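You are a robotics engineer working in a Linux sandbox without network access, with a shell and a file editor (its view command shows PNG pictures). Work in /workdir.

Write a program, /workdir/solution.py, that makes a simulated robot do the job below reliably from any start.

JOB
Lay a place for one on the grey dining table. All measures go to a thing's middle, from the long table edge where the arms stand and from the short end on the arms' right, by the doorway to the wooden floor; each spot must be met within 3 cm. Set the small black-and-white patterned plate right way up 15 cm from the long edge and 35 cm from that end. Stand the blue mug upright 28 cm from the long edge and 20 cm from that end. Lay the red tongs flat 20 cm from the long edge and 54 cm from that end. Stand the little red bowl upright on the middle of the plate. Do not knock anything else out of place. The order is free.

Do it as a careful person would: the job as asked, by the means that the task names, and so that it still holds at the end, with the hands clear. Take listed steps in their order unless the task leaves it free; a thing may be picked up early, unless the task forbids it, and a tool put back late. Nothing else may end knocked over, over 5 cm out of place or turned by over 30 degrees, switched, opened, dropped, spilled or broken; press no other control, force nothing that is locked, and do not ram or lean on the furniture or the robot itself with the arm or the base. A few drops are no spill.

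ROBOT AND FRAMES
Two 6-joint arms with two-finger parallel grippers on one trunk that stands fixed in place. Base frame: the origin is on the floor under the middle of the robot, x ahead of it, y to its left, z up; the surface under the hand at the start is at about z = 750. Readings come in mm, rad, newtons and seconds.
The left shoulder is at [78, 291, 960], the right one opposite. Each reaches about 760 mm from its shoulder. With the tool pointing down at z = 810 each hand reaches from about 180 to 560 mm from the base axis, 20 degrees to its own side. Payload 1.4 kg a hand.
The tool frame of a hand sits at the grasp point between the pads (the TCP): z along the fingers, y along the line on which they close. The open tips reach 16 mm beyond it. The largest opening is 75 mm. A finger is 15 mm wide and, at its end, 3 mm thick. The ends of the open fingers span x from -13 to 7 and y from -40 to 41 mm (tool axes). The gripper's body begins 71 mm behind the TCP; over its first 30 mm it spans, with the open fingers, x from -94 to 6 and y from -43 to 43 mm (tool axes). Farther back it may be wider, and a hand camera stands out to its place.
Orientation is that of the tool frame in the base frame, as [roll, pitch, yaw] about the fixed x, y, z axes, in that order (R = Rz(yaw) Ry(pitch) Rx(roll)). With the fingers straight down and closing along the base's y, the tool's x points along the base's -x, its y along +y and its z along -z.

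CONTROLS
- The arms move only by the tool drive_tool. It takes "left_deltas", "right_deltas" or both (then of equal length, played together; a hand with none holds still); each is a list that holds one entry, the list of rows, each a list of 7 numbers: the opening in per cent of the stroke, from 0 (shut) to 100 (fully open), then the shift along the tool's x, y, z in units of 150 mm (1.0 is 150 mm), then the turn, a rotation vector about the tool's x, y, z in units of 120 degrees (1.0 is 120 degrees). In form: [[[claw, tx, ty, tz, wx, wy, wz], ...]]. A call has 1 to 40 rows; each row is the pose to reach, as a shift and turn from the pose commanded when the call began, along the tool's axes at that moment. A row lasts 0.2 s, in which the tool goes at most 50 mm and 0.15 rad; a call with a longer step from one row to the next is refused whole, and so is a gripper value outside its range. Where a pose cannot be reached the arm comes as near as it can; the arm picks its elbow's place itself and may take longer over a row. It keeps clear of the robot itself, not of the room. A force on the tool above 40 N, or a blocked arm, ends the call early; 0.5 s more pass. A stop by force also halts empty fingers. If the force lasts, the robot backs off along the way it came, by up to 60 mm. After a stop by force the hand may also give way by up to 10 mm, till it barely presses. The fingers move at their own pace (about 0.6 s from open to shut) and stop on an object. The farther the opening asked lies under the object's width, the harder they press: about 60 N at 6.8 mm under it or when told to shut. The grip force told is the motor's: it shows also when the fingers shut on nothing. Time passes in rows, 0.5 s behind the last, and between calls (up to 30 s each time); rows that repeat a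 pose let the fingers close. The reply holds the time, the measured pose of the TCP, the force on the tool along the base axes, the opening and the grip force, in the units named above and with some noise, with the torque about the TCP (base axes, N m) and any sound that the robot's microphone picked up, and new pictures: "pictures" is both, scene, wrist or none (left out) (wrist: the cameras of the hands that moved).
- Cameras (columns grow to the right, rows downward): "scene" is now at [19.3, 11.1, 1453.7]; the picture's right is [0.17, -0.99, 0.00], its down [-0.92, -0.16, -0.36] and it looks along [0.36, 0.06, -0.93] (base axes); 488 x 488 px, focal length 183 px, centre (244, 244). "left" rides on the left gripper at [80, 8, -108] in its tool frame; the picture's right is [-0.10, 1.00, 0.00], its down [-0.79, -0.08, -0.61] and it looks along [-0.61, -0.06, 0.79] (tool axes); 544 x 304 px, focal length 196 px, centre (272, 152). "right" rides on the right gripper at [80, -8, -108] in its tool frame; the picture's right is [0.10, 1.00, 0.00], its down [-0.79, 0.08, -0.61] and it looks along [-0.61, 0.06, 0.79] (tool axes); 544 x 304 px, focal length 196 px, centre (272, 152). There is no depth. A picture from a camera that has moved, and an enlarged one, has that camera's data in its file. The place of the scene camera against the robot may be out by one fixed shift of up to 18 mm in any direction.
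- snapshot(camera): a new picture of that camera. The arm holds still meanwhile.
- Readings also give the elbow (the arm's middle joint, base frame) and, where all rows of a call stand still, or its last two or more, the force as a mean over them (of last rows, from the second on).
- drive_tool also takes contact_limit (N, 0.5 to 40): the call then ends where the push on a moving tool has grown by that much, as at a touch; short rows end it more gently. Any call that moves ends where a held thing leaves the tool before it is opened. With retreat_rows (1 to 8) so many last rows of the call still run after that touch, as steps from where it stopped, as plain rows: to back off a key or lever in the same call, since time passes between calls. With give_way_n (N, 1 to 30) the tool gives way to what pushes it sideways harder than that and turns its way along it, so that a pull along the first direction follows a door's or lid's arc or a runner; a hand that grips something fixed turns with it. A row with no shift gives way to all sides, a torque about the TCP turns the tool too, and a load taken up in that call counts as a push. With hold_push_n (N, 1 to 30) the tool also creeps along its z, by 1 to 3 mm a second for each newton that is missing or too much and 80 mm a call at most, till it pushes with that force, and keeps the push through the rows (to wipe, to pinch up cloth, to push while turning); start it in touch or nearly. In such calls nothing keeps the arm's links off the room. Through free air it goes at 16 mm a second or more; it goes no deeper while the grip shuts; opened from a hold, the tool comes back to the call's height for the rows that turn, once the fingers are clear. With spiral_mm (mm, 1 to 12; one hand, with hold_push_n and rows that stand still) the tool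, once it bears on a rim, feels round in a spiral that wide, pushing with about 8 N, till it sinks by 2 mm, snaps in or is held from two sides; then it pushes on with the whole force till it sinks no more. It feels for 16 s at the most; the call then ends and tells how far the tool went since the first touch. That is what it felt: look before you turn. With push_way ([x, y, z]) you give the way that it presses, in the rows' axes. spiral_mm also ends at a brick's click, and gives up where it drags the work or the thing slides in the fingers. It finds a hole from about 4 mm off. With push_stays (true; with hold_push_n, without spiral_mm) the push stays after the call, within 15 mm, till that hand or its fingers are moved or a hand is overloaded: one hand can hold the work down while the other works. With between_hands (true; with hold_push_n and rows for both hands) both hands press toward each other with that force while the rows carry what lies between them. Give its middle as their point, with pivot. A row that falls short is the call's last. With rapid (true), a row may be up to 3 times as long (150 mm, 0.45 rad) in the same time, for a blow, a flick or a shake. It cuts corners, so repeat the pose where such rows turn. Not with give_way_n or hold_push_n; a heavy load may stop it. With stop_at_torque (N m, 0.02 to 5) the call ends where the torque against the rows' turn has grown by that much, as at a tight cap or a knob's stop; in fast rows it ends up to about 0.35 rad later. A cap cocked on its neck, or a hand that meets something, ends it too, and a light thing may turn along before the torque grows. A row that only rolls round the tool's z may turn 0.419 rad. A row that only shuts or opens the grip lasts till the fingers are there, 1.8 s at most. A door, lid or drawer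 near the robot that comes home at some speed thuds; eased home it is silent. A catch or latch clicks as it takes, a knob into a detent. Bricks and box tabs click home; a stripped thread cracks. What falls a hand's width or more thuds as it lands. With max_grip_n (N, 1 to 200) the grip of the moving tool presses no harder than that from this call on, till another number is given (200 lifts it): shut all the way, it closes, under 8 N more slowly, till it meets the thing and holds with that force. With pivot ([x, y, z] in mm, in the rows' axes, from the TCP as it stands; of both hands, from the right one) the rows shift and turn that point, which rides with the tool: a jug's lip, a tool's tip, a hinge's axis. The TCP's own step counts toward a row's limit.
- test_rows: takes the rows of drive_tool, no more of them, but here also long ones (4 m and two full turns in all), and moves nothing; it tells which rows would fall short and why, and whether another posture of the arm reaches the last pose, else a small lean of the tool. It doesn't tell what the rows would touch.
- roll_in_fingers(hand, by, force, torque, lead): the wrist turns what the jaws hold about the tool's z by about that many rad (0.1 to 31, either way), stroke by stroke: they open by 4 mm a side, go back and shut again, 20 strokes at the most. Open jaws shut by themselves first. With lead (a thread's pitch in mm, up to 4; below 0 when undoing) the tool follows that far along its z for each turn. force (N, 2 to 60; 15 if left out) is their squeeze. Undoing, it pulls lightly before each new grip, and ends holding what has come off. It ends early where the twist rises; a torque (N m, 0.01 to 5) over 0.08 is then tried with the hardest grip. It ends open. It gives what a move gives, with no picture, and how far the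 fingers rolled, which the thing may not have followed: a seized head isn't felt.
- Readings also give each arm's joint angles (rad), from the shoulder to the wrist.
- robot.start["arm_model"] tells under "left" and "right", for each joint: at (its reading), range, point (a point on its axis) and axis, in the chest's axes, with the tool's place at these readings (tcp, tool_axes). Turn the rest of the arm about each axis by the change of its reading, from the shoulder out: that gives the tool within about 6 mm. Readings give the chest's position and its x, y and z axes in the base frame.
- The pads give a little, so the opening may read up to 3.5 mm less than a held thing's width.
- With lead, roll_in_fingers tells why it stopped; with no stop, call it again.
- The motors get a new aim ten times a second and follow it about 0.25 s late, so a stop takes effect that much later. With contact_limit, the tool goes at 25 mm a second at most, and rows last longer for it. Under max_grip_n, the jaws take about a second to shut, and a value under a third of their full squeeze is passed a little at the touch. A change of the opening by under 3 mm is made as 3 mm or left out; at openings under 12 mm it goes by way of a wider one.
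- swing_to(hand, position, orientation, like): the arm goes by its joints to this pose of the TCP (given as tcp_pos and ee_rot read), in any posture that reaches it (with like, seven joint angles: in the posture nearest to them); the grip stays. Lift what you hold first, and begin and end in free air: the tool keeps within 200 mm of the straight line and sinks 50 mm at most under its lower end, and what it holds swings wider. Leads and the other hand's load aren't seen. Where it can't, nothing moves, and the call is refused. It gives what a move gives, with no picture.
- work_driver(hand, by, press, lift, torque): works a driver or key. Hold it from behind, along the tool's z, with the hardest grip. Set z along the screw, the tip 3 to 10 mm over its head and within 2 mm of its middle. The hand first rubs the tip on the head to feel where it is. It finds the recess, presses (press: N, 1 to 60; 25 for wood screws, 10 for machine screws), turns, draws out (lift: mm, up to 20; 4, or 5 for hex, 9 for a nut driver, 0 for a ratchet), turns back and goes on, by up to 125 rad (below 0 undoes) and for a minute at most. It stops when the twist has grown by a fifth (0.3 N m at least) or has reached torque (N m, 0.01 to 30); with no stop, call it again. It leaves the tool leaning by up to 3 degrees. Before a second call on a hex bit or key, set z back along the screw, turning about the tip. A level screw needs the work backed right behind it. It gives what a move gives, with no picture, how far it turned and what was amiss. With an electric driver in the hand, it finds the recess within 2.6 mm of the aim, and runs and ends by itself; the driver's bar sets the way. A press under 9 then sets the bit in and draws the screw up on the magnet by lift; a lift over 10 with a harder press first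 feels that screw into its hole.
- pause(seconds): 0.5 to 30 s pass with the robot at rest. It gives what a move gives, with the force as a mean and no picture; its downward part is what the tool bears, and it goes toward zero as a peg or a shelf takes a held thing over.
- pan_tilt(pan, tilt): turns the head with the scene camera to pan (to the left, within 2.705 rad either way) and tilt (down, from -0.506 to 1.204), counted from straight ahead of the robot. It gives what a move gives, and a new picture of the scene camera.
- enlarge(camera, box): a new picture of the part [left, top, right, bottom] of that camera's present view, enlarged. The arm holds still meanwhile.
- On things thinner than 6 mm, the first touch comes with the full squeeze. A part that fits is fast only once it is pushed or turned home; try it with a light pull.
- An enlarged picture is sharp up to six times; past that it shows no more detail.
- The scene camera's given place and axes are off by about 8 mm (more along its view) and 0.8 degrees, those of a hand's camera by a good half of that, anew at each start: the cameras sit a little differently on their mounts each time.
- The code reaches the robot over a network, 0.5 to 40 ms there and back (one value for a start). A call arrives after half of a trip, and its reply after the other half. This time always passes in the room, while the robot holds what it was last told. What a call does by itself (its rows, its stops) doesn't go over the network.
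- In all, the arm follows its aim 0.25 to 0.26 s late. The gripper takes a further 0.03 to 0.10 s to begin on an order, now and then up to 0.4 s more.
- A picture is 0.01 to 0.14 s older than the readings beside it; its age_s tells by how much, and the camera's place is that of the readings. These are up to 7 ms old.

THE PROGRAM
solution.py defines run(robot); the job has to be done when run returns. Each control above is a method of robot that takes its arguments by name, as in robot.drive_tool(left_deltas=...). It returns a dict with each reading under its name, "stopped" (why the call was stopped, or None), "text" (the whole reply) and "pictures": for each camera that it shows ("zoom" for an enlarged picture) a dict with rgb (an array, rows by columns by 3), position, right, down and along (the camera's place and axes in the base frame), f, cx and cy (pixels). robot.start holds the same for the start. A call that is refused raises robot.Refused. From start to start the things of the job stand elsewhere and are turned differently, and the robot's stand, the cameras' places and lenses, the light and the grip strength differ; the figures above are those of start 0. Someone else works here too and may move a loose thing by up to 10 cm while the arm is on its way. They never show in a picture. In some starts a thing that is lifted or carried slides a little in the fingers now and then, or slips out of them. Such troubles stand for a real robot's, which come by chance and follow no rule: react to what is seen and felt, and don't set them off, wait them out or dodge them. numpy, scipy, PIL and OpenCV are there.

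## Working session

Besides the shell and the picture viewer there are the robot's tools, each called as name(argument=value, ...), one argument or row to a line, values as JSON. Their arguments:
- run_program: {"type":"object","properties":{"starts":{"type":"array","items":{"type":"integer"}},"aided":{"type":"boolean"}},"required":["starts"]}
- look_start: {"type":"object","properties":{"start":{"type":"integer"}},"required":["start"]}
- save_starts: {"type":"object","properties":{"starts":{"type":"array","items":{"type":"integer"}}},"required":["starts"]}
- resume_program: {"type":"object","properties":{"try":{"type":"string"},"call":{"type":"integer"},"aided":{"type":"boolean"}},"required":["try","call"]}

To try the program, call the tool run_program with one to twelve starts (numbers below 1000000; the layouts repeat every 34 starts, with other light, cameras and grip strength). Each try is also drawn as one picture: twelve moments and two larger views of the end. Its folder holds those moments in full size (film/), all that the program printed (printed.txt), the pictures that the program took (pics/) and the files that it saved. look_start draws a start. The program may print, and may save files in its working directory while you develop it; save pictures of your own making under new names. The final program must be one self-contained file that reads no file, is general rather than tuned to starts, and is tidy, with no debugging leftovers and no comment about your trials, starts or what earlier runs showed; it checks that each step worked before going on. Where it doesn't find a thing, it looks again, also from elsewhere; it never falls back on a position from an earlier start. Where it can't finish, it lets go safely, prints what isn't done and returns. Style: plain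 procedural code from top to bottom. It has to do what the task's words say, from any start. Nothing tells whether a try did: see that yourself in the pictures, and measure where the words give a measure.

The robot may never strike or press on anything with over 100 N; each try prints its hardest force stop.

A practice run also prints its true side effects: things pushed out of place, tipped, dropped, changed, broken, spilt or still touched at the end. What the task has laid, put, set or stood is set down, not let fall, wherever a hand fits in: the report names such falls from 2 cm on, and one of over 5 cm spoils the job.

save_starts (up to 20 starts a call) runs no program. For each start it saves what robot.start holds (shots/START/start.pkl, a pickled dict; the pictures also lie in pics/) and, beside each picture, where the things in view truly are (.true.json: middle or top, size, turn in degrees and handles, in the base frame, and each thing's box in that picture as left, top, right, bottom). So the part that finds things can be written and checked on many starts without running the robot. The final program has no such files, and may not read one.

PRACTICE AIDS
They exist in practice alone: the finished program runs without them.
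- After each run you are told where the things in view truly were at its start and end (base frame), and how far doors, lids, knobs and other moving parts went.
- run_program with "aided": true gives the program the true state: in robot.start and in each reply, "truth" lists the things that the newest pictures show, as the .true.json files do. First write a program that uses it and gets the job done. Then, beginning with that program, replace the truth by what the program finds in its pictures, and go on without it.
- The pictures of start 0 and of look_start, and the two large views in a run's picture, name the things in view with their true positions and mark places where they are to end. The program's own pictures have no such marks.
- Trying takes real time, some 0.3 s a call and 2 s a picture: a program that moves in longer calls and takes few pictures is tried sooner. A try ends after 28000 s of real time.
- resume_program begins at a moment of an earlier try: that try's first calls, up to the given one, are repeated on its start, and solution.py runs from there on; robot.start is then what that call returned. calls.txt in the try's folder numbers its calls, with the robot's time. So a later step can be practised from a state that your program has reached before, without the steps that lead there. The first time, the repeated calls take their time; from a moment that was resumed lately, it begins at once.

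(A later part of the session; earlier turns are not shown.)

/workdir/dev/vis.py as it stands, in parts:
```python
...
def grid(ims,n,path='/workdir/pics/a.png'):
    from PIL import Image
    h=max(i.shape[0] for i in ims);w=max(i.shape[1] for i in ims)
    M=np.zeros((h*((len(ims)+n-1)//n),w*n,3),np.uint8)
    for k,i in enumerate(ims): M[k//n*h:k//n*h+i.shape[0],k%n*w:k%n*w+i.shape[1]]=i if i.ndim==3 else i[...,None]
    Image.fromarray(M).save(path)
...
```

```bash
cd /workdir; cat dev/p2_pictures.py; cat dev/t.py
```

```text
# ---------------------------------------------------------------- pictures

def project(cam, points):
    v = np.asarray(points, float) - cam["position"]
    depth = np.maximum(v @ cam["along"], 1.0)
    return np.stack([cam["cx"] + cam["f"] * (v @ cam["right"]) / depth,
                     cam["cy"] + cam["f"] * (v @ cam["down"]) / depth], -1)


def sample(image, pixels):
    pixels = np.clip(pixels, -5000, 5000).astype(np.float32) - 0.5
    return cv2.remap(image, pixels[..., 0], pixels[..., 1], cv2.INTER_LINEAR)


def moved(cam, turn, position):
    return dict(cam, position=position, **{k: turn @ cam[k] for k in ("right", "down", "along")})


def prepared(picture, hidden=()):
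    """A picture with the layers in which edges are sought; hidden polygons are left out."""
    rgb = cv2.GaussianBlur(picture["rgb"].astype(np.float32), (0, 0), 0.8)
    logs = np.log(rgb + 12)
    clear = np.zeros(rgb.shape[:2], np.uint8)
    clear[3:-3, 3:-3] = 1
    for polygon in hidden:
        cv2.fillPoly(clear, [np.int32(polygon)], 0)
    return dict(picture, clear=clear, any=logs, dark=-logs.mean(2),
                red=logs[..., 0] - logs[..., 1], blue=logs[..., 2] - logs[..., 0],
                pale=rgb[..., 2] / (np.percentile(rgb[..., 2], 70) + 10))


def circle(centre, radius, edge, axes=np.eye(3), count=80):
    """A curve is (points, tangents, edge). The edge names a layer, and whether it rises to the curve's right."""
    a = np.arange(count) * 2 * np.pi / count
    outward = np.stack([np.cos(a), np.sin(a), 0 * a], 1)
    return centre + radius * outward @ axes.T, np.cross(UP, outward) @ axes.T, edge


def segment(a, b, edge, count):
    a, b = np.array(a, float), np.array(b, float)
    points = a + (b - a) * ((np.arange(count) + 0.5) / count)[:, None]
    return points, np.tile((b - a) / np.linalg.norm(b - a), (count, 1)), edge


def find_edges(cam, curve, reach):
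    """For each point of a curve: the nearest strong edge, its normal, its weight, and whether it is in view."""
    points, tangents, edge = curve
    pixels = project(cam, points)
    along = project(cam, points + tangents) - pixels
    along /= np.linalg.norm(along, axis=1, keepdims=True) + 1e-9
    normal = along[:, ::-1] * [-1, 1]
    steps = np.arange(-reach - 1.5, reach + 1.6, 0.5)
    probes = pixels[:, None] + normal[:, None] * steps[:, None]
    values = sum(sample(cam[edge.strip("+-")], probes + d * along[:, None]) for d in (-1.5, 0, 1.5)) / 3
    rise = values[:, 4:] - values[:, :-4]
    rise = np.linalg.norm(rise, axis=-1) / 1.7 if edge == "any" else rise * (1 if edge[0] == "+" else -1)
    clear = sample(cam["clear"], probes)[:, 2:-2] > 0
    rise, steps, rows = rise * clear, steps[2:-2], np.arange(len(points))
    best = np.argmax(np.sqrt(np.maximum(rise, 0)) * np.exp(-0.25 * (steps / reach) ** 2), 1).clip(1, len(steps) - 2)
    before, peak, after = (rise[rows, best + k] for k in (-1, 0, 1))
    offset = steps[best] + 0.5 * np.clip(0.5 * (before - after) / np.minimum(before - 2 * peak + after, -1e-6), -1, 1)
    found = (peak > 0.035) & (peak >= before) & (peak >= after) & clear[rows, best - 1] & clear[rows, best + 1]
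    return pixels + normal * offset[:, None], normal, found * np.clip(peak / 0.12, 0, 1), clear[:, len(steps) // 2]


def fit_once(model, mean, root, reaches, u):
    def pixels_at(u):
        return np.concatenate([project(cam, curve[0]) for cam, curve in model(mean + root @ u)])

    for reach in reaches:
        found = [find_edges(cam, curve, reach) for cam, curve in model(mean + root @ u)]
        edges, normals, weights, seen = (np.concatenate(part) for part in zip(*found))
        normals = normals * (weights > 0)[:, None]
        pixels = pixels_at(u)
        misses = ((pixels - edges) * normals).sum(1)
        slopes = np.stack([((pixels_at(u + 1e-3 * e) - pixels) * normals).sum(1) * 1e3 for e in np.eye(len(u))], 1)
        step = np.zeros(len(u))
        for width in (1, 0.7, 0.5, 0.4, 0.4, 0.4):
            w = weights / (1 + ((misses + slopes @ step) / (reach * width)) ** 2) ** 2 / 4
            stiffness = slopes.T @ (slopes * w[:, None]) + np.eye(len(u))
            step = -np.linalg.solve(stiffness, slopes.T @ (w * misses) + u)
        u = u + step
    hit = (weights > 0) & (abs(((pixels_at(u) - edges) * normals).sum(1)) < 1.2)
    starts = np.cumsum([0] + [len(part[0]) for part in found[:-1]])
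    return {"x": mean + root @ u, "cov": root @ np.linalg.inv(stiffness) @ root.T, "strain": u @ u,
            "hits": np.add.reduceat(hit * 1, starts), "seen": np.add.reduceat(seen * 1, starts),
            "score": weights @ hit - u @ u / 2}


def fit_curves(model, mean, spread, reaches, tries=1):
    """Lay the curves of model(x), a list of (camera, curve), on the pictures' edges.

    x is expected at mean, with this spread (deviations or a covariance).
    """
    mean = np.array(mean, float)
    root = np.diag(spread) if np.ndim(spread) == 1 else np.linalg.cholesky(spread)
    starts = np.random.default_rng(0).normal(size=(tries, len(mean)))
    starts[0] = 0
    return max((fit_once(model, mean, root, reaches, u) for u in starts), key=lambda fit: fit["score"])


def from_above(cam, layer, grid, z):
    """A layer as it lies in the level plane at z, and where the camera sees that plane."""
    pixels = project(cam, at_height(grid, z))
    clear = cv2.erode(sample(cam["clear"], pixels), np.ones((5, 5), np.uint8), borderValue=0)
    return sample(cam[layer], pixels), clear


def grid_over(low, high, step):
    return np.stack(np.meshgrid(np.arange(low[0], high[0], step), np.arange(low[1], high[1], step), indexing="ij"), -1)


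def pattern_sum(image, offsets, weights):
    """At each cell, the weighted mean of the image over a pattern of offsets (in cells)."""
    half = int(np.abs(offsets).max()) + 2
    kernel = np.zeros((2 * half + 1, 2 * half + 1), np.float32)
    np.add.at(kernel, tuple(np.round(offsets + half).astype(int).T), weights / len(offsets))
    return cv2.filter2D(np.float32(image), -1, kernel, borderType=cv2.BORDER_CONSTANT)


def peak_of(scores, grid):
    best = np.unravel_index(np.argmax(scores), scores.shape)
    return scores[best], grid[best]


# ---------------------------------------------------------------- the table and the things

def table_curves(table, near_z=TOP):
    """The right end, far edge, left end and near edge."""
    a, b, c, d = placed(table, [(0, 0), (TABLE_DEPTH, 0), (TABLE_DEPTH, TABLE_LENGTH), (0, TABLE_LENGTH)])
    return [segment([*p, z], [*q, z], "-pale", count)
            for p, q, z, count in ((a, b, TOP, 70), (b, c, TOP, 70), (c, d, TOP, 40), (d, a, near_z, 140))]


def strongest_line(cam, yaw, across, offsets, stretch):
    """The offset at which a line along one table axis best parts pale from dark, and how well."""
    points = np.zeros((len(offsets), len(stretch), 2))
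    points[..., across], points[..., 1 - across] = offsets[:, None], stretch
    pale, clear = from_above(cam, "pale", placed((0, 0, yaw), points), TOP)
    drop = np.log((pale[:-4] + 0.15) / (pale[4:] + 0.15)) * clear[2:-2]
    scores = drop.clip(-0.5, 0.5).mean(1)
    return offsets[2 + np.argmax(scores)], scores.max()


def find_table(views):
    """The table's corner and yaw, and the head camera's error in tilt and height; None if unclear."""
    yaws = np.radians(np.arange(-15, 15.1, 0.5))
    far = [strongest_line(views[0], yaw, 0, np.arange(850, 1450, 4.0), np.arange(-200, 700, 10.0)) for yaw in yaws]
    best = np.argmax([score for _, score in far])
    yaw, near = yaws[best], far[best][0] - TABLE_DEPTH
    right = max((strongest_line(views[0], yaw + d, 1, np.arange(-100, -700, -3.0), near + np.arange(100, 800, 10.0))
                 for d in np.radians(np.arange(-2, 2.1, 0.5))), key=lambda line: line[1])[0]

    def model(x):
        cams = [moved(cam, rot_vec([x[3], x[4], 0]), cam["position"] + x[5] * UP) for cam in views]
        return [(cam, curve) for cam in cams for curve in table_curves(x[:3], TOP - TABLE_THICKNESS)]

    fit = fit_curves(model, [*placed((0, 0, yaw), (near, right)), yaw, 0, 0, 0],
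                     [20, 12, 0.015, 0.01, 0.01, 12], (16, 8, 4, 2), tries=8)
    right_hits, far_hits, _, near_hits = fit["hits"].reshape(-1, 4).sum(0)
    return fit["x"] if min(right_hits, far_hits, near_hits) >= 20 and fit["strain"] < 40 else None


def rim_curve(name, thing, wider=0.0):
    radius, height, edge = RIMS[name]
    return circle(at_height(thing[:2], thing[3] + height), radius + wider, edge)


def spot_rim(cam, name, low, high):
    """Where in this box a picture looks most like the rim of a round thing."""
    radius, height, edge = RIMS[name]
    grid = grid_over(low - radius, high + radius, 2.0)
    layer, clear = from_above(cam, edge.strip("+"), grid, TOP + height)
    layer = cv2.GaussianBlur(layer, (0, 0), 1.0)
    gx, gy = (g * clear[..., None] for g in np.gradient(np.atleast_3d(layer), axis=(0, 1)))
    power = (gx ** 2 + gy ** 2).mean(2)
    a = np.arange(240) * 2 * np.pi / 240
    ring = np.stack([np.cos(a), np.sin(a)], 1) * radius / 2
    if edge == "any":
        parts = ((gx ** 2 - gy ** 2).mean(2), np.cos(2 * a)), ((2 * gx * gy).mean(2), np.sin(2 * a))
        scale = power + 0.012 ** 2
    else:
        parts = (gx[..., 0], np.cos(a)), (gy[..., 0], np.sin(a))
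        scale = np.sqrt(power + 0.05 ** 2)
    scores = sum(pattern_sum(part / scale, ring, weights) for part, weights in parts)
    return peak_of(scores * np.all((grid >= low) & (grid <= high), -1), grid)[1]


def measure_rim(cam, name, guess):
    """The thing (x, y, yaw, foot height) if its rim is near the guess, level and of the right size."""
    fit = fit_curves(lambda x: [(cam, rim_curve(name, [x[0], x[1], 0, guess[3]], x[2]))],
                     [guess[0], guess[1], 0], [5, 5, 1], (6, 3, 2))
    if fit["hits"][0] < max(30, 0.42 * fit["seen"][0]) or abs(fit["x"][2]) > 1.5:
        return None
    return np.array([fit["x"][0], fit["x"][1], guess[2], guess[3]])


def handle_direction(cam, mug):
    """The direction in which a handle best explains the blue outside the mug's body."""
    radius, height, _ = RIMS["mug"]
    body = np.zeros(cam["blue"].shape, np.uint8)
    outline = np.vstack([circle(at_height(mug[:2], z), radius + 4, None)[0] for z in (TOP, TOP + height + 2)])
    cv2.fillConvexPoly(body, cv2.convexHull(np.int32(project(cam, outline))), 1)
    pale = np.median(cam["blue"][cam["pale"] > 0.5])
    blue = np.where(cam["blue"] > pale + 0.3, 1.0, -0.5) * (1 - body) * cam["clear"]
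    loop = np.array([(38, 0, 80), (58, 0, 82), (70, 0, 70), (71, 0, 50), (58, 0, 28), (38, 0, 20)])
    width = max(1, round(11 * cam["f"] / np.linalg.norm(cam["position"] - at_height(mug[:2], TOP))))
    scores, yaws = [], np.radians(np.arange(-180, 180, 4))
    for yaw in yaws:
        handle = np.zeros_like(body)
        points = at_height(mug[:2], TOP) + loop @ rot_z(yaw).T
        cv2.polylines(handle, [np.int32(project(cam, points))], False, 1, width)
        scores.append((blue * handle).sum())
    return yaws[np.argmax(scores)]


def tongs_legs(along, spread=1.0):
    """Points on both legs, in the tongs' own axes: x runs from the hinge to the tips."""
    half = 7 + spread * 0.107 * (along + 120)
    return np.vstack([np.stack([along, half], 1), np.stack([along, -half], 1)])


def spot_tongs(cam, low, high, yaws, step):
    """The tongs (x, y, yaw, foot height) whose red legs best match a picture, or None."""
    grid = grid_over(low - 150, high + 150, step)
    red, clear = from_above(cam, "red", grid, TOP + 15)
    disc = cv2.getStructuringElement(cv2.MORPH_ELLIPSE, (int(36 / step) | 1,) * 2)
    thin_red = cv2.morphologyEx(red, cv2.MORPH_TOPHAT, disc)
    legs = cv2.GaussianBlur(np.clip((thin_red - 0.15) / 0.3, 0, 1) * clear, (0, 0), 2.5 / step)
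    pattern = tongs_legs(np.r_[-104:38:3.0, 82:134:3.0])
    inside = np.all((grid >= low) & (grid <= high), -1)
    matches = [(*peak_of(pattern_sum(legs, placed((0, 0, yaw), pattern) / step, 1.0) * inside, grid), yaw) for yaw in yaws]
    score, point, yaw = max(matches, key=lambda match: match[0])
    shown = sample(cam["clear"], project(cam, at_height(placed((*point, yaw), pattern), TOP + 15))[None]).mean()
    return np.array([*point, yaw, TOP]) if score > 0.5 * max(shown, 0.5) else None


def measure_thing(cam, name, guess, leeway):
    """The thing as this picture shows it near the guess, or None."""
    low, high = guess[:2] - leeway, guess[:2] + leeway
    if name == "tongs":
        return spot_tongs(cam, low, high, guess[2] + np.radians(np.arange(-6, 6.1, 1)), 1.0)
    return measure_rim(cam, name, np.array([*spot_rim(cam, name, low, high), *guess[2:]]))


def spot_thing(cam, name, table):
    """A rough guess at a thing anywhere on the part of the table that the arms serve, or None."""
    corners = placed(table, [(0, 0), (700, 0), (700, 980), (0, 980)])
    low, high = corners.min(0), corners.max(0)
    if name == "tongs":
        return spot_tongs(cam, low, high, np.radians(np.arange(-180, 180, 4)), 2.5)
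    return np.array([*spot_rim(cam, name, low, high), 0, TOP])


import pickle,time
for f in ('p1_geometry','p2_pictures'): exec(open(f'/workdir/dev/{f}.py').read())
np.set_printoptions(precision=1,suppress=True,linewidth=170)
NAMES={'plate':'side plate','bowl':'ramekin','mug':'mug','tongs':'tongs'}
def shelf(c): return [project(c,[(170,-430,895),(170,430,895),(-60,430,895),(-60,-430,895)])]
for s in (2, 4, 7, 11, 12, 13, 18, 20, 22, 28, 31, 32):
    D={l['tag']:l for l in pickle.load(open(f'/workdir/runs/007_start{s}/log.pkl','rb'))};T={t['name']:t for l in D.values() for t in l['r']['truth']}
    C={t:(lambda c:prepared(c,shelf(c)))(list(D[t]['r']['pictures'].values())[0]) for t in D if t[:4] in('scen','near','work','zoom')}
    t0=time.time();x=find_table([C['sceneA'],C['nearA'],C['workB']]);t1=time.time()
    if x is None: print(s,'no table');continue
    tb=np.array(T['dining table']['centre'][:2])-[467.5,680]
    C={t:moved(c,rot_vec([x[3],x[4],0]),c['position']+x[5]*UP) for t,c in C.items()}
    out=[]
    for n in ORDER:
        g=spot_thing(C['workB'],n,x[:3]); m=measure_thing(C['zoom '+NAMES[n]],n,g,12) if g is not None else None
        if m is None: out.append(f'{n} FAIL {g}'); continue
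        if n=='mug': m[2]=handle_direction(C['zoom mug'],m)
        mid=placed(m,{'mug':(17.9,0),'tongs':(0,14)}.get(n,(0,0)))
        out.append(f"{n} {within(x[:3],mid)-(T[NAMES[n]]['centre'][:2]-tb)} {np.degrees(m[2]-x[2]):.0f}")
    print(s,x[:2]-tb,round(np.degrees(x[2]),1),round(x[5]),*out,f'{t1-t0:.1f} {time.time()-t1:.1f}')
```

```bash
cd /workdir; cat dev/base.py; cat dev/vis.py; cat dev/e3.py
```

```text
import numpy as np, pickle, cv2
from scipy.spatial.transform import Rotation as Rot
np.set_printoptions(precision=1,suppress=True,linewidth=170)
HANDS=('left','right')
BASE={'left':np.array([60.,300,960]),'right':np.array([60.,-300,960])}
LO=np.array([-2.58,-1.535,0.035,-1.535,-1.535,-2.059]); HI=np.array([2.58,2.059,3.054,1.535,1.535,2.059])
def rx(a): c,s=np.cos(a),np.sin(a); return np.array([[1,0,0],[0,c,-s],[0,s,c]])
def ry(a): c,s=np.cos(a),np.sin(a); return np.array([[c,0,s],[0,1,0],[-s,0,c]])
def rz(a): c,s=np.cos(a),np.sin(a); return np.array([[c,-s,0],[s,c,0],[0,0,1]])
def fk(h,q):
    R=rz(q[0]); p=BASE[h]+R@[20,0,0]
    R=R@ry(q[1]); p=p+R@[0,0,264]
    R=R@ry(q[2]); p=p+R@[-60,0,245]
    R=R@ry(q[3]); p=p+R@[0,0,74]
    R=R@rx(q[4])@rz(q[5])
    return p+R@[44,0,166.3],R
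def ik(h,p,R):
    w=p-R@[44,0,166.3]-BASE[h]
    q0=np.arctan2(w[1],w[0]); M=rz(-q0)@R
    phi=np.arctan2(M[0,2],M[2,2])%(2*np.pi); q4=-np.arcsin(M[1,2]); q5=np.arctan2(M[1,0],M[1,1])
    a=np.hypot(w[0],w[1])-20-74*np.sin(phi); b=w[2]-74*np.cos(phi)
    L=np.hypot(60,245); c=(a*a+b*b-264**2-L*L)/(2*264*L)
    if abs(c)>1: return None
    e=np.arccos(c); q2=e+np.arctan2(60,245)
    q1=np.arctan2(a,b)-np.arctan2(L*np.sin(e),264+L*np.cos(e))
    q=np.array([q0,q1,q2,phi-q1-q2,q4,q5])
    return q if (q>LO).all() and (q<HI).all() else None
def jq(h,r):
    j=r[h+'_joint angles']; s=-1 if h=='left' else 1
    return np.array([s*j[0],j[1],j[3],j[4],s*(j[5]-np.pi/2),s*j[6]])
def pose(r,h): return np.array(r[h+'_tcp_pos']),Rot.from_euler('xyz',r[h+'_ee_rot']).as_matrix()
def tool(az,lean=0,roll=0):
    return rz(np.radians(az))@ry(np.pi-np.radians(lean))@rz(np.radians(roll))
def truth(r):
    return {t['name']:t for t in r['truth']}
def project(c,P):
    v=np.asarray(P,float)-c['position']; z=v@c['along']
    return np.stack([c['cx']+c['f']*(v@c['right'])/z, c['cy']+c['f']*(v@c['down'])/z],-1)
def ground(c,uv,z):
    uv=np.asarray(uv,float)
    d=c['along']+(uv[...,:1]-c['cx'])/c['f']*c['right']+(uv[...,1:]-c['cy'])/c['f']*c['down']
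    return c['position']+d*((z-c['position'][2])/d[...,2:])
def sample(img,uv):
    uv=np.asarray(uv,np.float32)-0.5
    return cv2.remap(img,uv[...,0],uv[...,1],cv2.INTER_LINEAR,borderMode=cv2.BORDER_CONSTANT)
def top(c,x0,y0,half,z,res=0.5):
    g=np.arange(-half,half,res); X,Y=np.meshgrid(x0-g,y0-g,indexing='ij')
    return sample(c['rgb'],project(c,np.stack([X,Y,X*0+z],-1)))
def ring(c,r,z,n=72):
    a=np.arange(n)*2*np.pi/n
    return np.stack([c[0]+r*np.cos(a),c[1]+r*np.sin(a),a*0+z],-1)
def draw(im,c,P,col=(0,255,0),k=1):
    ok=(P-c['position'])@c['along']>20
    for u in project(c,P[ok]):
        if abs(u).max()<3000: cv2.circle(im,(int(u[0]*k),int(u[1]*k)),0 if k==1 else 1,col,-1)
def overlay(c,T,im=None,col=(0,255,0)):
    im=c['rgb'].copy() if im is None else im
    tb=T['dining table']['centre']; near=tb[0]-467.5; right=tb[1]-680
    draw(im,c,ring(T['side plate']['centre'],78.5,766),col)
    draw(im,c,ring(T['ramekin']['centre'],42.5,796),col)
    draw(im,c,ring(np.array(T['mug']['centre'])-[19,0,0],38,845),col)
    t=np.linspace(0,1,300)[:,None]
    for a,b in (((near,right),(near,right+1360)),((near,right),(near+935,right)),((near+935,right),(near+935,right+1360))):
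        draw(im,c,np.array([*a,750])*(1-t)+t*np.array([*b,750]),col)
    return im
def grid(ims,n,path='/workdir/pics/a.png'):
    from PIL import Image
    h=max(i.shape[0] for i in ims);w=max(i.shape[1] for i in ims)
    M=np.zeros((h*((len(ims)+n-1)//n),w*n,3),np.uint8)
    for k,i in enumerate(ims): M[k//n*h:k//n*h+i.shape[0],k%n*w:k%n*w+i.shape[1]]=i if i.ndim==3 else i[...,None]
    Image.fromarray(M).save(path)
def label(im,t):
    im=np.ascontiguousarray(im); cv2.putText(im,str(t),(3,14),0,0.45,(255,255,0),1); return im
def run(robot):
    S=robot.start; T=truth(S); log=[]
    def keep(tag,r,**k):
        log.append(dict(tag=tag,r={a:b for a,b in r.items()},**k)); return r
    def swing(h,p,R,tag=None):
        p=np.array(p,float)
        if ik(h,p,R) is None: print('no ik',tag); return
        try: r=robot.swing_to(hand=h,position=list(p),orientation=list(Rot.from_matrix(R).as_euler('xyz')))
        except robot.Refused as e: print('refused',tag,e); return
        if tag: keep(tag,dict(r,**robot.snapshot(camera=h)),h=h)
        return r
    keep('start',S)
    PL=fk('left',[0.7,0.0,1.6,1.45,0,0]); PR=fk('right',[-0.4,0,1.6,1.45,0,0])
    swing('right',*PR)
    swing('left',*fk('left',[-0.15,0.55,1.15,1.2,0,0]),tag='fwd')
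    r=keep('sceneA',robot.pan_tilt(pan=0.2,tilt=1.05)); c=r['pictures']['scene']
    def zoom(tag,P):
        uv=project(c,P); m=(uv.max(0)+uv.min(0))/2; k=np.ptp(uv,axis=0).max()/2
        b=np.clip(np.r_[m-k,m+k],0,488)
        keep(tag,robot.enlarge(camera='scene',box=[int(v) for v in b]))
    zoom('nearA',[[100,500,750],[300,1000,750],[100,1000,750]])
    swing('left',*PL)
    keep('sceneB',robot.snapshot(camera='scene'))
    zoom('workB',[[150,-480,750],[150,600,750],[800,-480,750]])
    for n in ('side plate','mug','tongs','ramekin'):
        if n in T: zoom('zoom '+n,np.array(T[n]['centre'])+[[-170,-150,0],[170,150,0]])
    for h,sg in (('left',-1),('right',1)):
        for i,(az,r,z,lean,roll,side) in enumerate([(25,300,960,0,0,0),(45,330,930,20,0,0),(20,480,910,35,0,0),(35,380,900,55,85,0),(55,420,910,55,-85,0),(35,420,930,25,0,30),(5,330,930,10,50,0)]):
            a=np.radians(sg*az); p=BASE[h]+r*np.array([np.cos(a),np.sin(a),0]); p[2]=z+15
            swing(h,p,tool(sg*(az+side),lean,sg*roll),tag=f'{h}{i}')
        swing(h,*(PL if h=='left' else PR))
    pickle.dump(log,open('log.pkl','wb'))
```

```bash
cd /workdir; cat > dev/t0.py <<'E'
import pickle
exec(open('/workdir/dev/base.py').read());exec(open('/workdir/dev/vis.py').read())
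ims=[]
for s in (2,13):
    D={l['tag']:l for l in pickle.load(open(f'/workdir/runs/007_start{s}/log.pkl','rb'))}
    for t in ('sceneB','workB'):
        c=list(D[t]['r']['pictures'].values())[0]; print(t,c['rgb'].shape,c['f'])
        ims.append(cv2.resize(c['rgb'],(488,488)))
grid(ims,2)
E
python dev/t0.py
```

```text
sceneB (488, 488, 3) 197.3
workB (488, 488, 3) 312.6
sceneB (488, 488, 3) 218.1
workB (488, 488, 3) 313.1
```

View /workdir/pics/a.png

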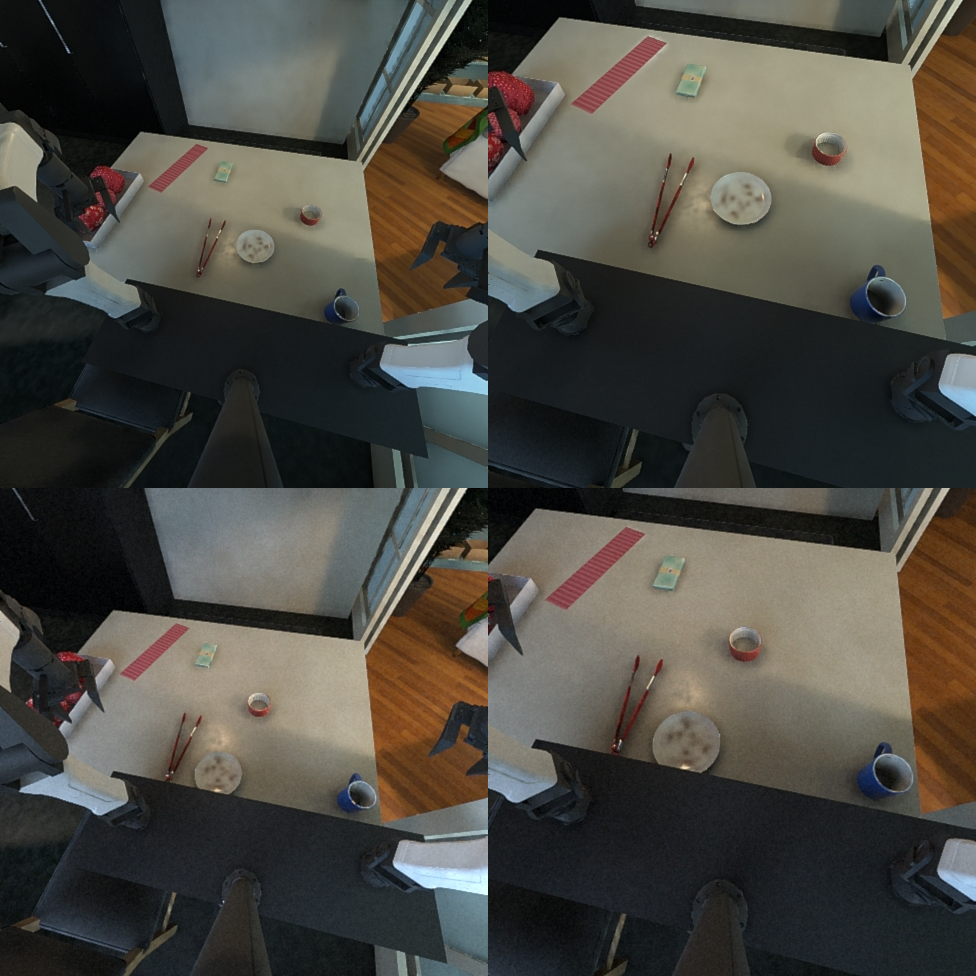

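```bash
cd /workdir; python - <<'E'
s=open('dev/p2_pictures.py').read()
s=s.replace('''    layer = cv2.GaussianBlur(layer, (0, 0), 1.0)
    gx, gy =''','''    if edge != "any":
        layer = np.maximum(layer, np.median(cam[edge.strip("+")][cam["pale"] > 0.7]) + 0.2)
    layer = cv2.GaussianBlur(layer, (0, 0), 1.0)
    gx, gy =''')
open('dev/p2_pictures.py','w').write(s)
E
python dev/t.py
```

```text
2 [4.1 5.5] -0.9 12 plate [ 1.4 -0.8] 1 tongs [-0.3 -1.6] -0 mug [ 2.1 -0.5] 1 bowl [ 1.8 -0.2] 1 0.2 1.1
4 [ -0.6 -13.3] -0.6 -11 plate [0.7 0.3] 1 tongs [-0.2 -0.3] 1 mug [1.3 0.1] 1 bowl [1.5 0.6] 1 0.3 1.0
7 [-10.5   8. ] -0.2 3 plate [ 0.5 -3.7] 0 tongs [-1.3 -4.7] 0 mug [0.3 0.1] 0 bowl [ 0.3 -2. ] 0 0.3 1.0
11 [-1.3 18.6] -0.3 4 plate [-1.5 -5.6] 0 tongs [-2.9 -7.6] 0 mug [-1.7 -1.2] 0 bowl [-2.5 -3.2] 0 0.2 0.9
12 [-9.6 13.3] 0.4 3 plate [ 0.6 -0.1] -0 tongs [-0.5 -0.5] -0 mug [0.7 0.3] -0 bowl [0.9 0.2] -0 0.2 0.9
13 [ 5.5 10. ] -0.1 11 plate [0.7 0.1] 0 tongs [-1.  -0.2] 0 mug [1.  0.4] 0 bowl [1.  0.4] 0 0.2 0.7
18 [-14.  -11.4] -0.0 3 plate [0.3 0.6] 0 tongs [-0.1 -0.1] 0 mug [0.3 0.1] 0 bowl [1.1 0.5] 0 0.2 0.7
20 [4.1 5.7] 0.1 -1 plate [ 0.4 -3.2] -0 tongs [-0.4 -3.8] -0 mug [ 0.6 -1. ] -0 bowl [ 0.5 -1.9] -0 0.2 0.7
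22 [-4.9  3.8] -0.5 4 plate [0.5 0.7] 0 tongs [-0.6  0.4] 0 mug [ 0.8 -0.1] 0 bowl FAIL [ 328.9 -310.8    0.   750. ] 0.2 0.9
28 [-1.9  8.7] 0.0 13 plate [0.8 0.4] -0 tongs [-0.1 -0.2] -0 mug [1.3 0.2] -0 bowl [1.7 0.4] -0 0.2 0.7
31 [6.1 2.5] 0.2 17 plate [0.8 0.2] -0 tongs [-0.4  0.3] -0 mug [ 1.1 -0.5] -0 bowl [1.6 0.3] -0 0.2 0.9
32 [-7.8  6.6] -0.1 3 plate [ 0.9 -0.2] 0 tongs [ 0.4 -0.6] 0 mug [ 1.3 -0.5] 0 bowl [ 1.4 -0.3] 0 0.2 0.8
```

```bash
cd /workdir; python - <<'E'
s=open('dev/p2_pictures.py').read()
s=s.replace('''    if edge != "any":
        layer = np.maximum(layer, np.median(cam[edge.strip("+")][cam["pale"] > 0.7]) + 0.2)
    layer = cv2.GaussianBlur(layer, (0, 0), 1.0)
''','''    layer = cv2.GaussianBlur(layer if edge == "any" else np.maximum(layer, 0.2), (0, 0), 1.0)
''')
s=s.replace('''    return dict(picture, clear=clear, any=logs, dark=-logs.mean(2),
                red=logs[..., 0] - logs[..., 1], blue=logs[..., 2] - logs[..., 0],
                pale=rgb[..., 2] / (np.percentile(rgb[..., 2], 70) + 10))''','''    pale = rgb[..., 2] / (np.percentile(rgb[..., 2], 70) + 10)
    r, g, b = np.moveaxis(logs - np.median(logs[pale >= np.percentile(pale, 65)], 0), -1, 0)
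    return dict(picture, clear=clear, any=logs, dark=-logs.mean(2), pale=pale,
                red=np.maximum(r - g - np.maximum(g - b, 0), 0), blue=np.maximum(b - r, 0))''')
s=s.replace('''    pale = np.median(cam["blue"][cam["pale"] > 0.5])
    blue = np.where(cam["blue"] > pale + 0.3, 1.0, -0.5)''','''    blue = np.where(cam["blue"] > 0.3, 1.0, -0.5)''')
open('dev/p2_pictures.py','w').write(s)
E
python dev/t.py
cat > dev/t0.py <<'E'
import pickle
exec(open('/workdir/dev/base.py').read());exec(open('/workdir/dev/vis.py').read())
ims=[]
D={l['tag']:l for l in pickle.load(open(f'/workdir/runs/007_start2/log.pkl','rb'))}
for t in ('left1','left3','right1','right4'):
    c=list(D[t]['r']['pictures'].values())[0]; ims.append(c['rgb'])
grid(ims,2)
E
python dev/t0.py; cat dev/see0.py | sed -n '/def finger_curves/,/^def true_world/p'
```

```text
2 [4.1 5.5] -0.9 12 plate [ 1.4 -0.8] 1 tongs [ 0.2 -1.6] -0 mug [ 2.1 -0.5] 1 bowl [ 1.7 -0.2] 1 0.3 1.1
4 [ -0.6 -13.3] -0.6 -11 plate [0.7 0.3] 1 tongs [-0.2 -0.3] 1 mug [-34.4  -0.3] -179 bowl [1.4 0.6] 1 0.2 1.0
7 [-10.5   8. ] -0.2 3 plate [ 0.5 -3.7] 0 tongs [-1.3 -4.7] 0 mug [0.3 0.1] 0 bowl [ 0.2 -1.9] 0 0.2 0.9
11 [-1.3 18.6] -0.3 4 plate [-1.5 -5.6] 0 tongs [-2.9 -7.6] 0 mug [-1.7 -1.3] 0 bowl [-2.5 -3.2] 0 0.2 0.9
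12 [-9.6 13.3] 0.4 3 plate [ 0.6 -0.1] -0 tongs [-1.  -0.5] -0 mug [0.7 0.2] -0 bowl [0.8 0.3] -0 0.2 0.9
13 [ 5.5 10. ] -0.1 11 plate [0.7 0.1] 0 tongs [-1.  -0.2] 0 mug [1.  0.4] 0 bowl [1.  0.5] 0 0.2 0.7
18 [-14.  -11.4] -0.0 3 plate [0.3 0.6] 0 tongs [-0.1 -0.1] 0 mug [0.4 0.1] 0 bowl [1.  0.5] 0 0.2 0.8
20 [4.1 5.7] 0.1 -1 plate [ 0.4 -3.2] -0 tongs [-0.4 -3.8] -0 mug [ 0.6 -1. ] -0 bowl [ 0.4 -1.9] -0 0.2 0.8
22 [-4.9  3.8] -0.5 4 plate [0.5 0.7] 0 tongs [-0.6  0.4] 0 mug [ 0.8 -0.1] 0 bowl [1.8 0.1] 0 0.2 1.0
28 [-1.9  8.7] 0.0 13 plate [0.8 0.4] -0 tongs [-0.1  0.3] -0 mug [1.3 0.2] -0 bowl [1.6 0.4] -0 0.2 0.8
31 [6.1 2.5] 0.2 17 plate [0.8 0.2] -0 tongs [-0.4  0.3] -0 mug [ 1.1 -0.5] -0 bowl [1.5 0.2] -0 0.3 1.0
32 [-7.8  6.6] -0.1 3 plate [ 0.9 -0.2] 0 tongs [-0.6 -0.6] 0 mug [ 1.3 -0.5] 0 bowl [ 1.3 -0.3] 0 0.2 0.8
def finger_curves(v=(40.5,38.7,5,41.1,43.9,51.5)):
    V=np.array([(-46.5,v[0],-25),(-11.5,v[1],16),(v[2],38,16),(v[2],v[3],16),(v[2],v[4],-2),(v[2],v[5],-25)])
    return [segment(a*[1,s,1],b*[1,s,1],'+dark' if s>0 else '-dark',n) for s in(1,-1) for a,b,n in zip(V,V[1:],(16,6,2,10,12))]
def in_tool(c,p,R): return dict(c,position=R.T@(c['position']-p),right=R.T@c['right'],down=R.T@c['down'],along=R.T@c['along'])
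def best_fit(model,mean,spread,reaches,n,**k):
    rng=np.random.default_rng(0)
    return max((fit(model,mean,spread,reaches,start=rng.normal(size=len(mean))*(i>0),**k) for i in range(n)),key=lambda f:f['score'])
def true_world(T):
```

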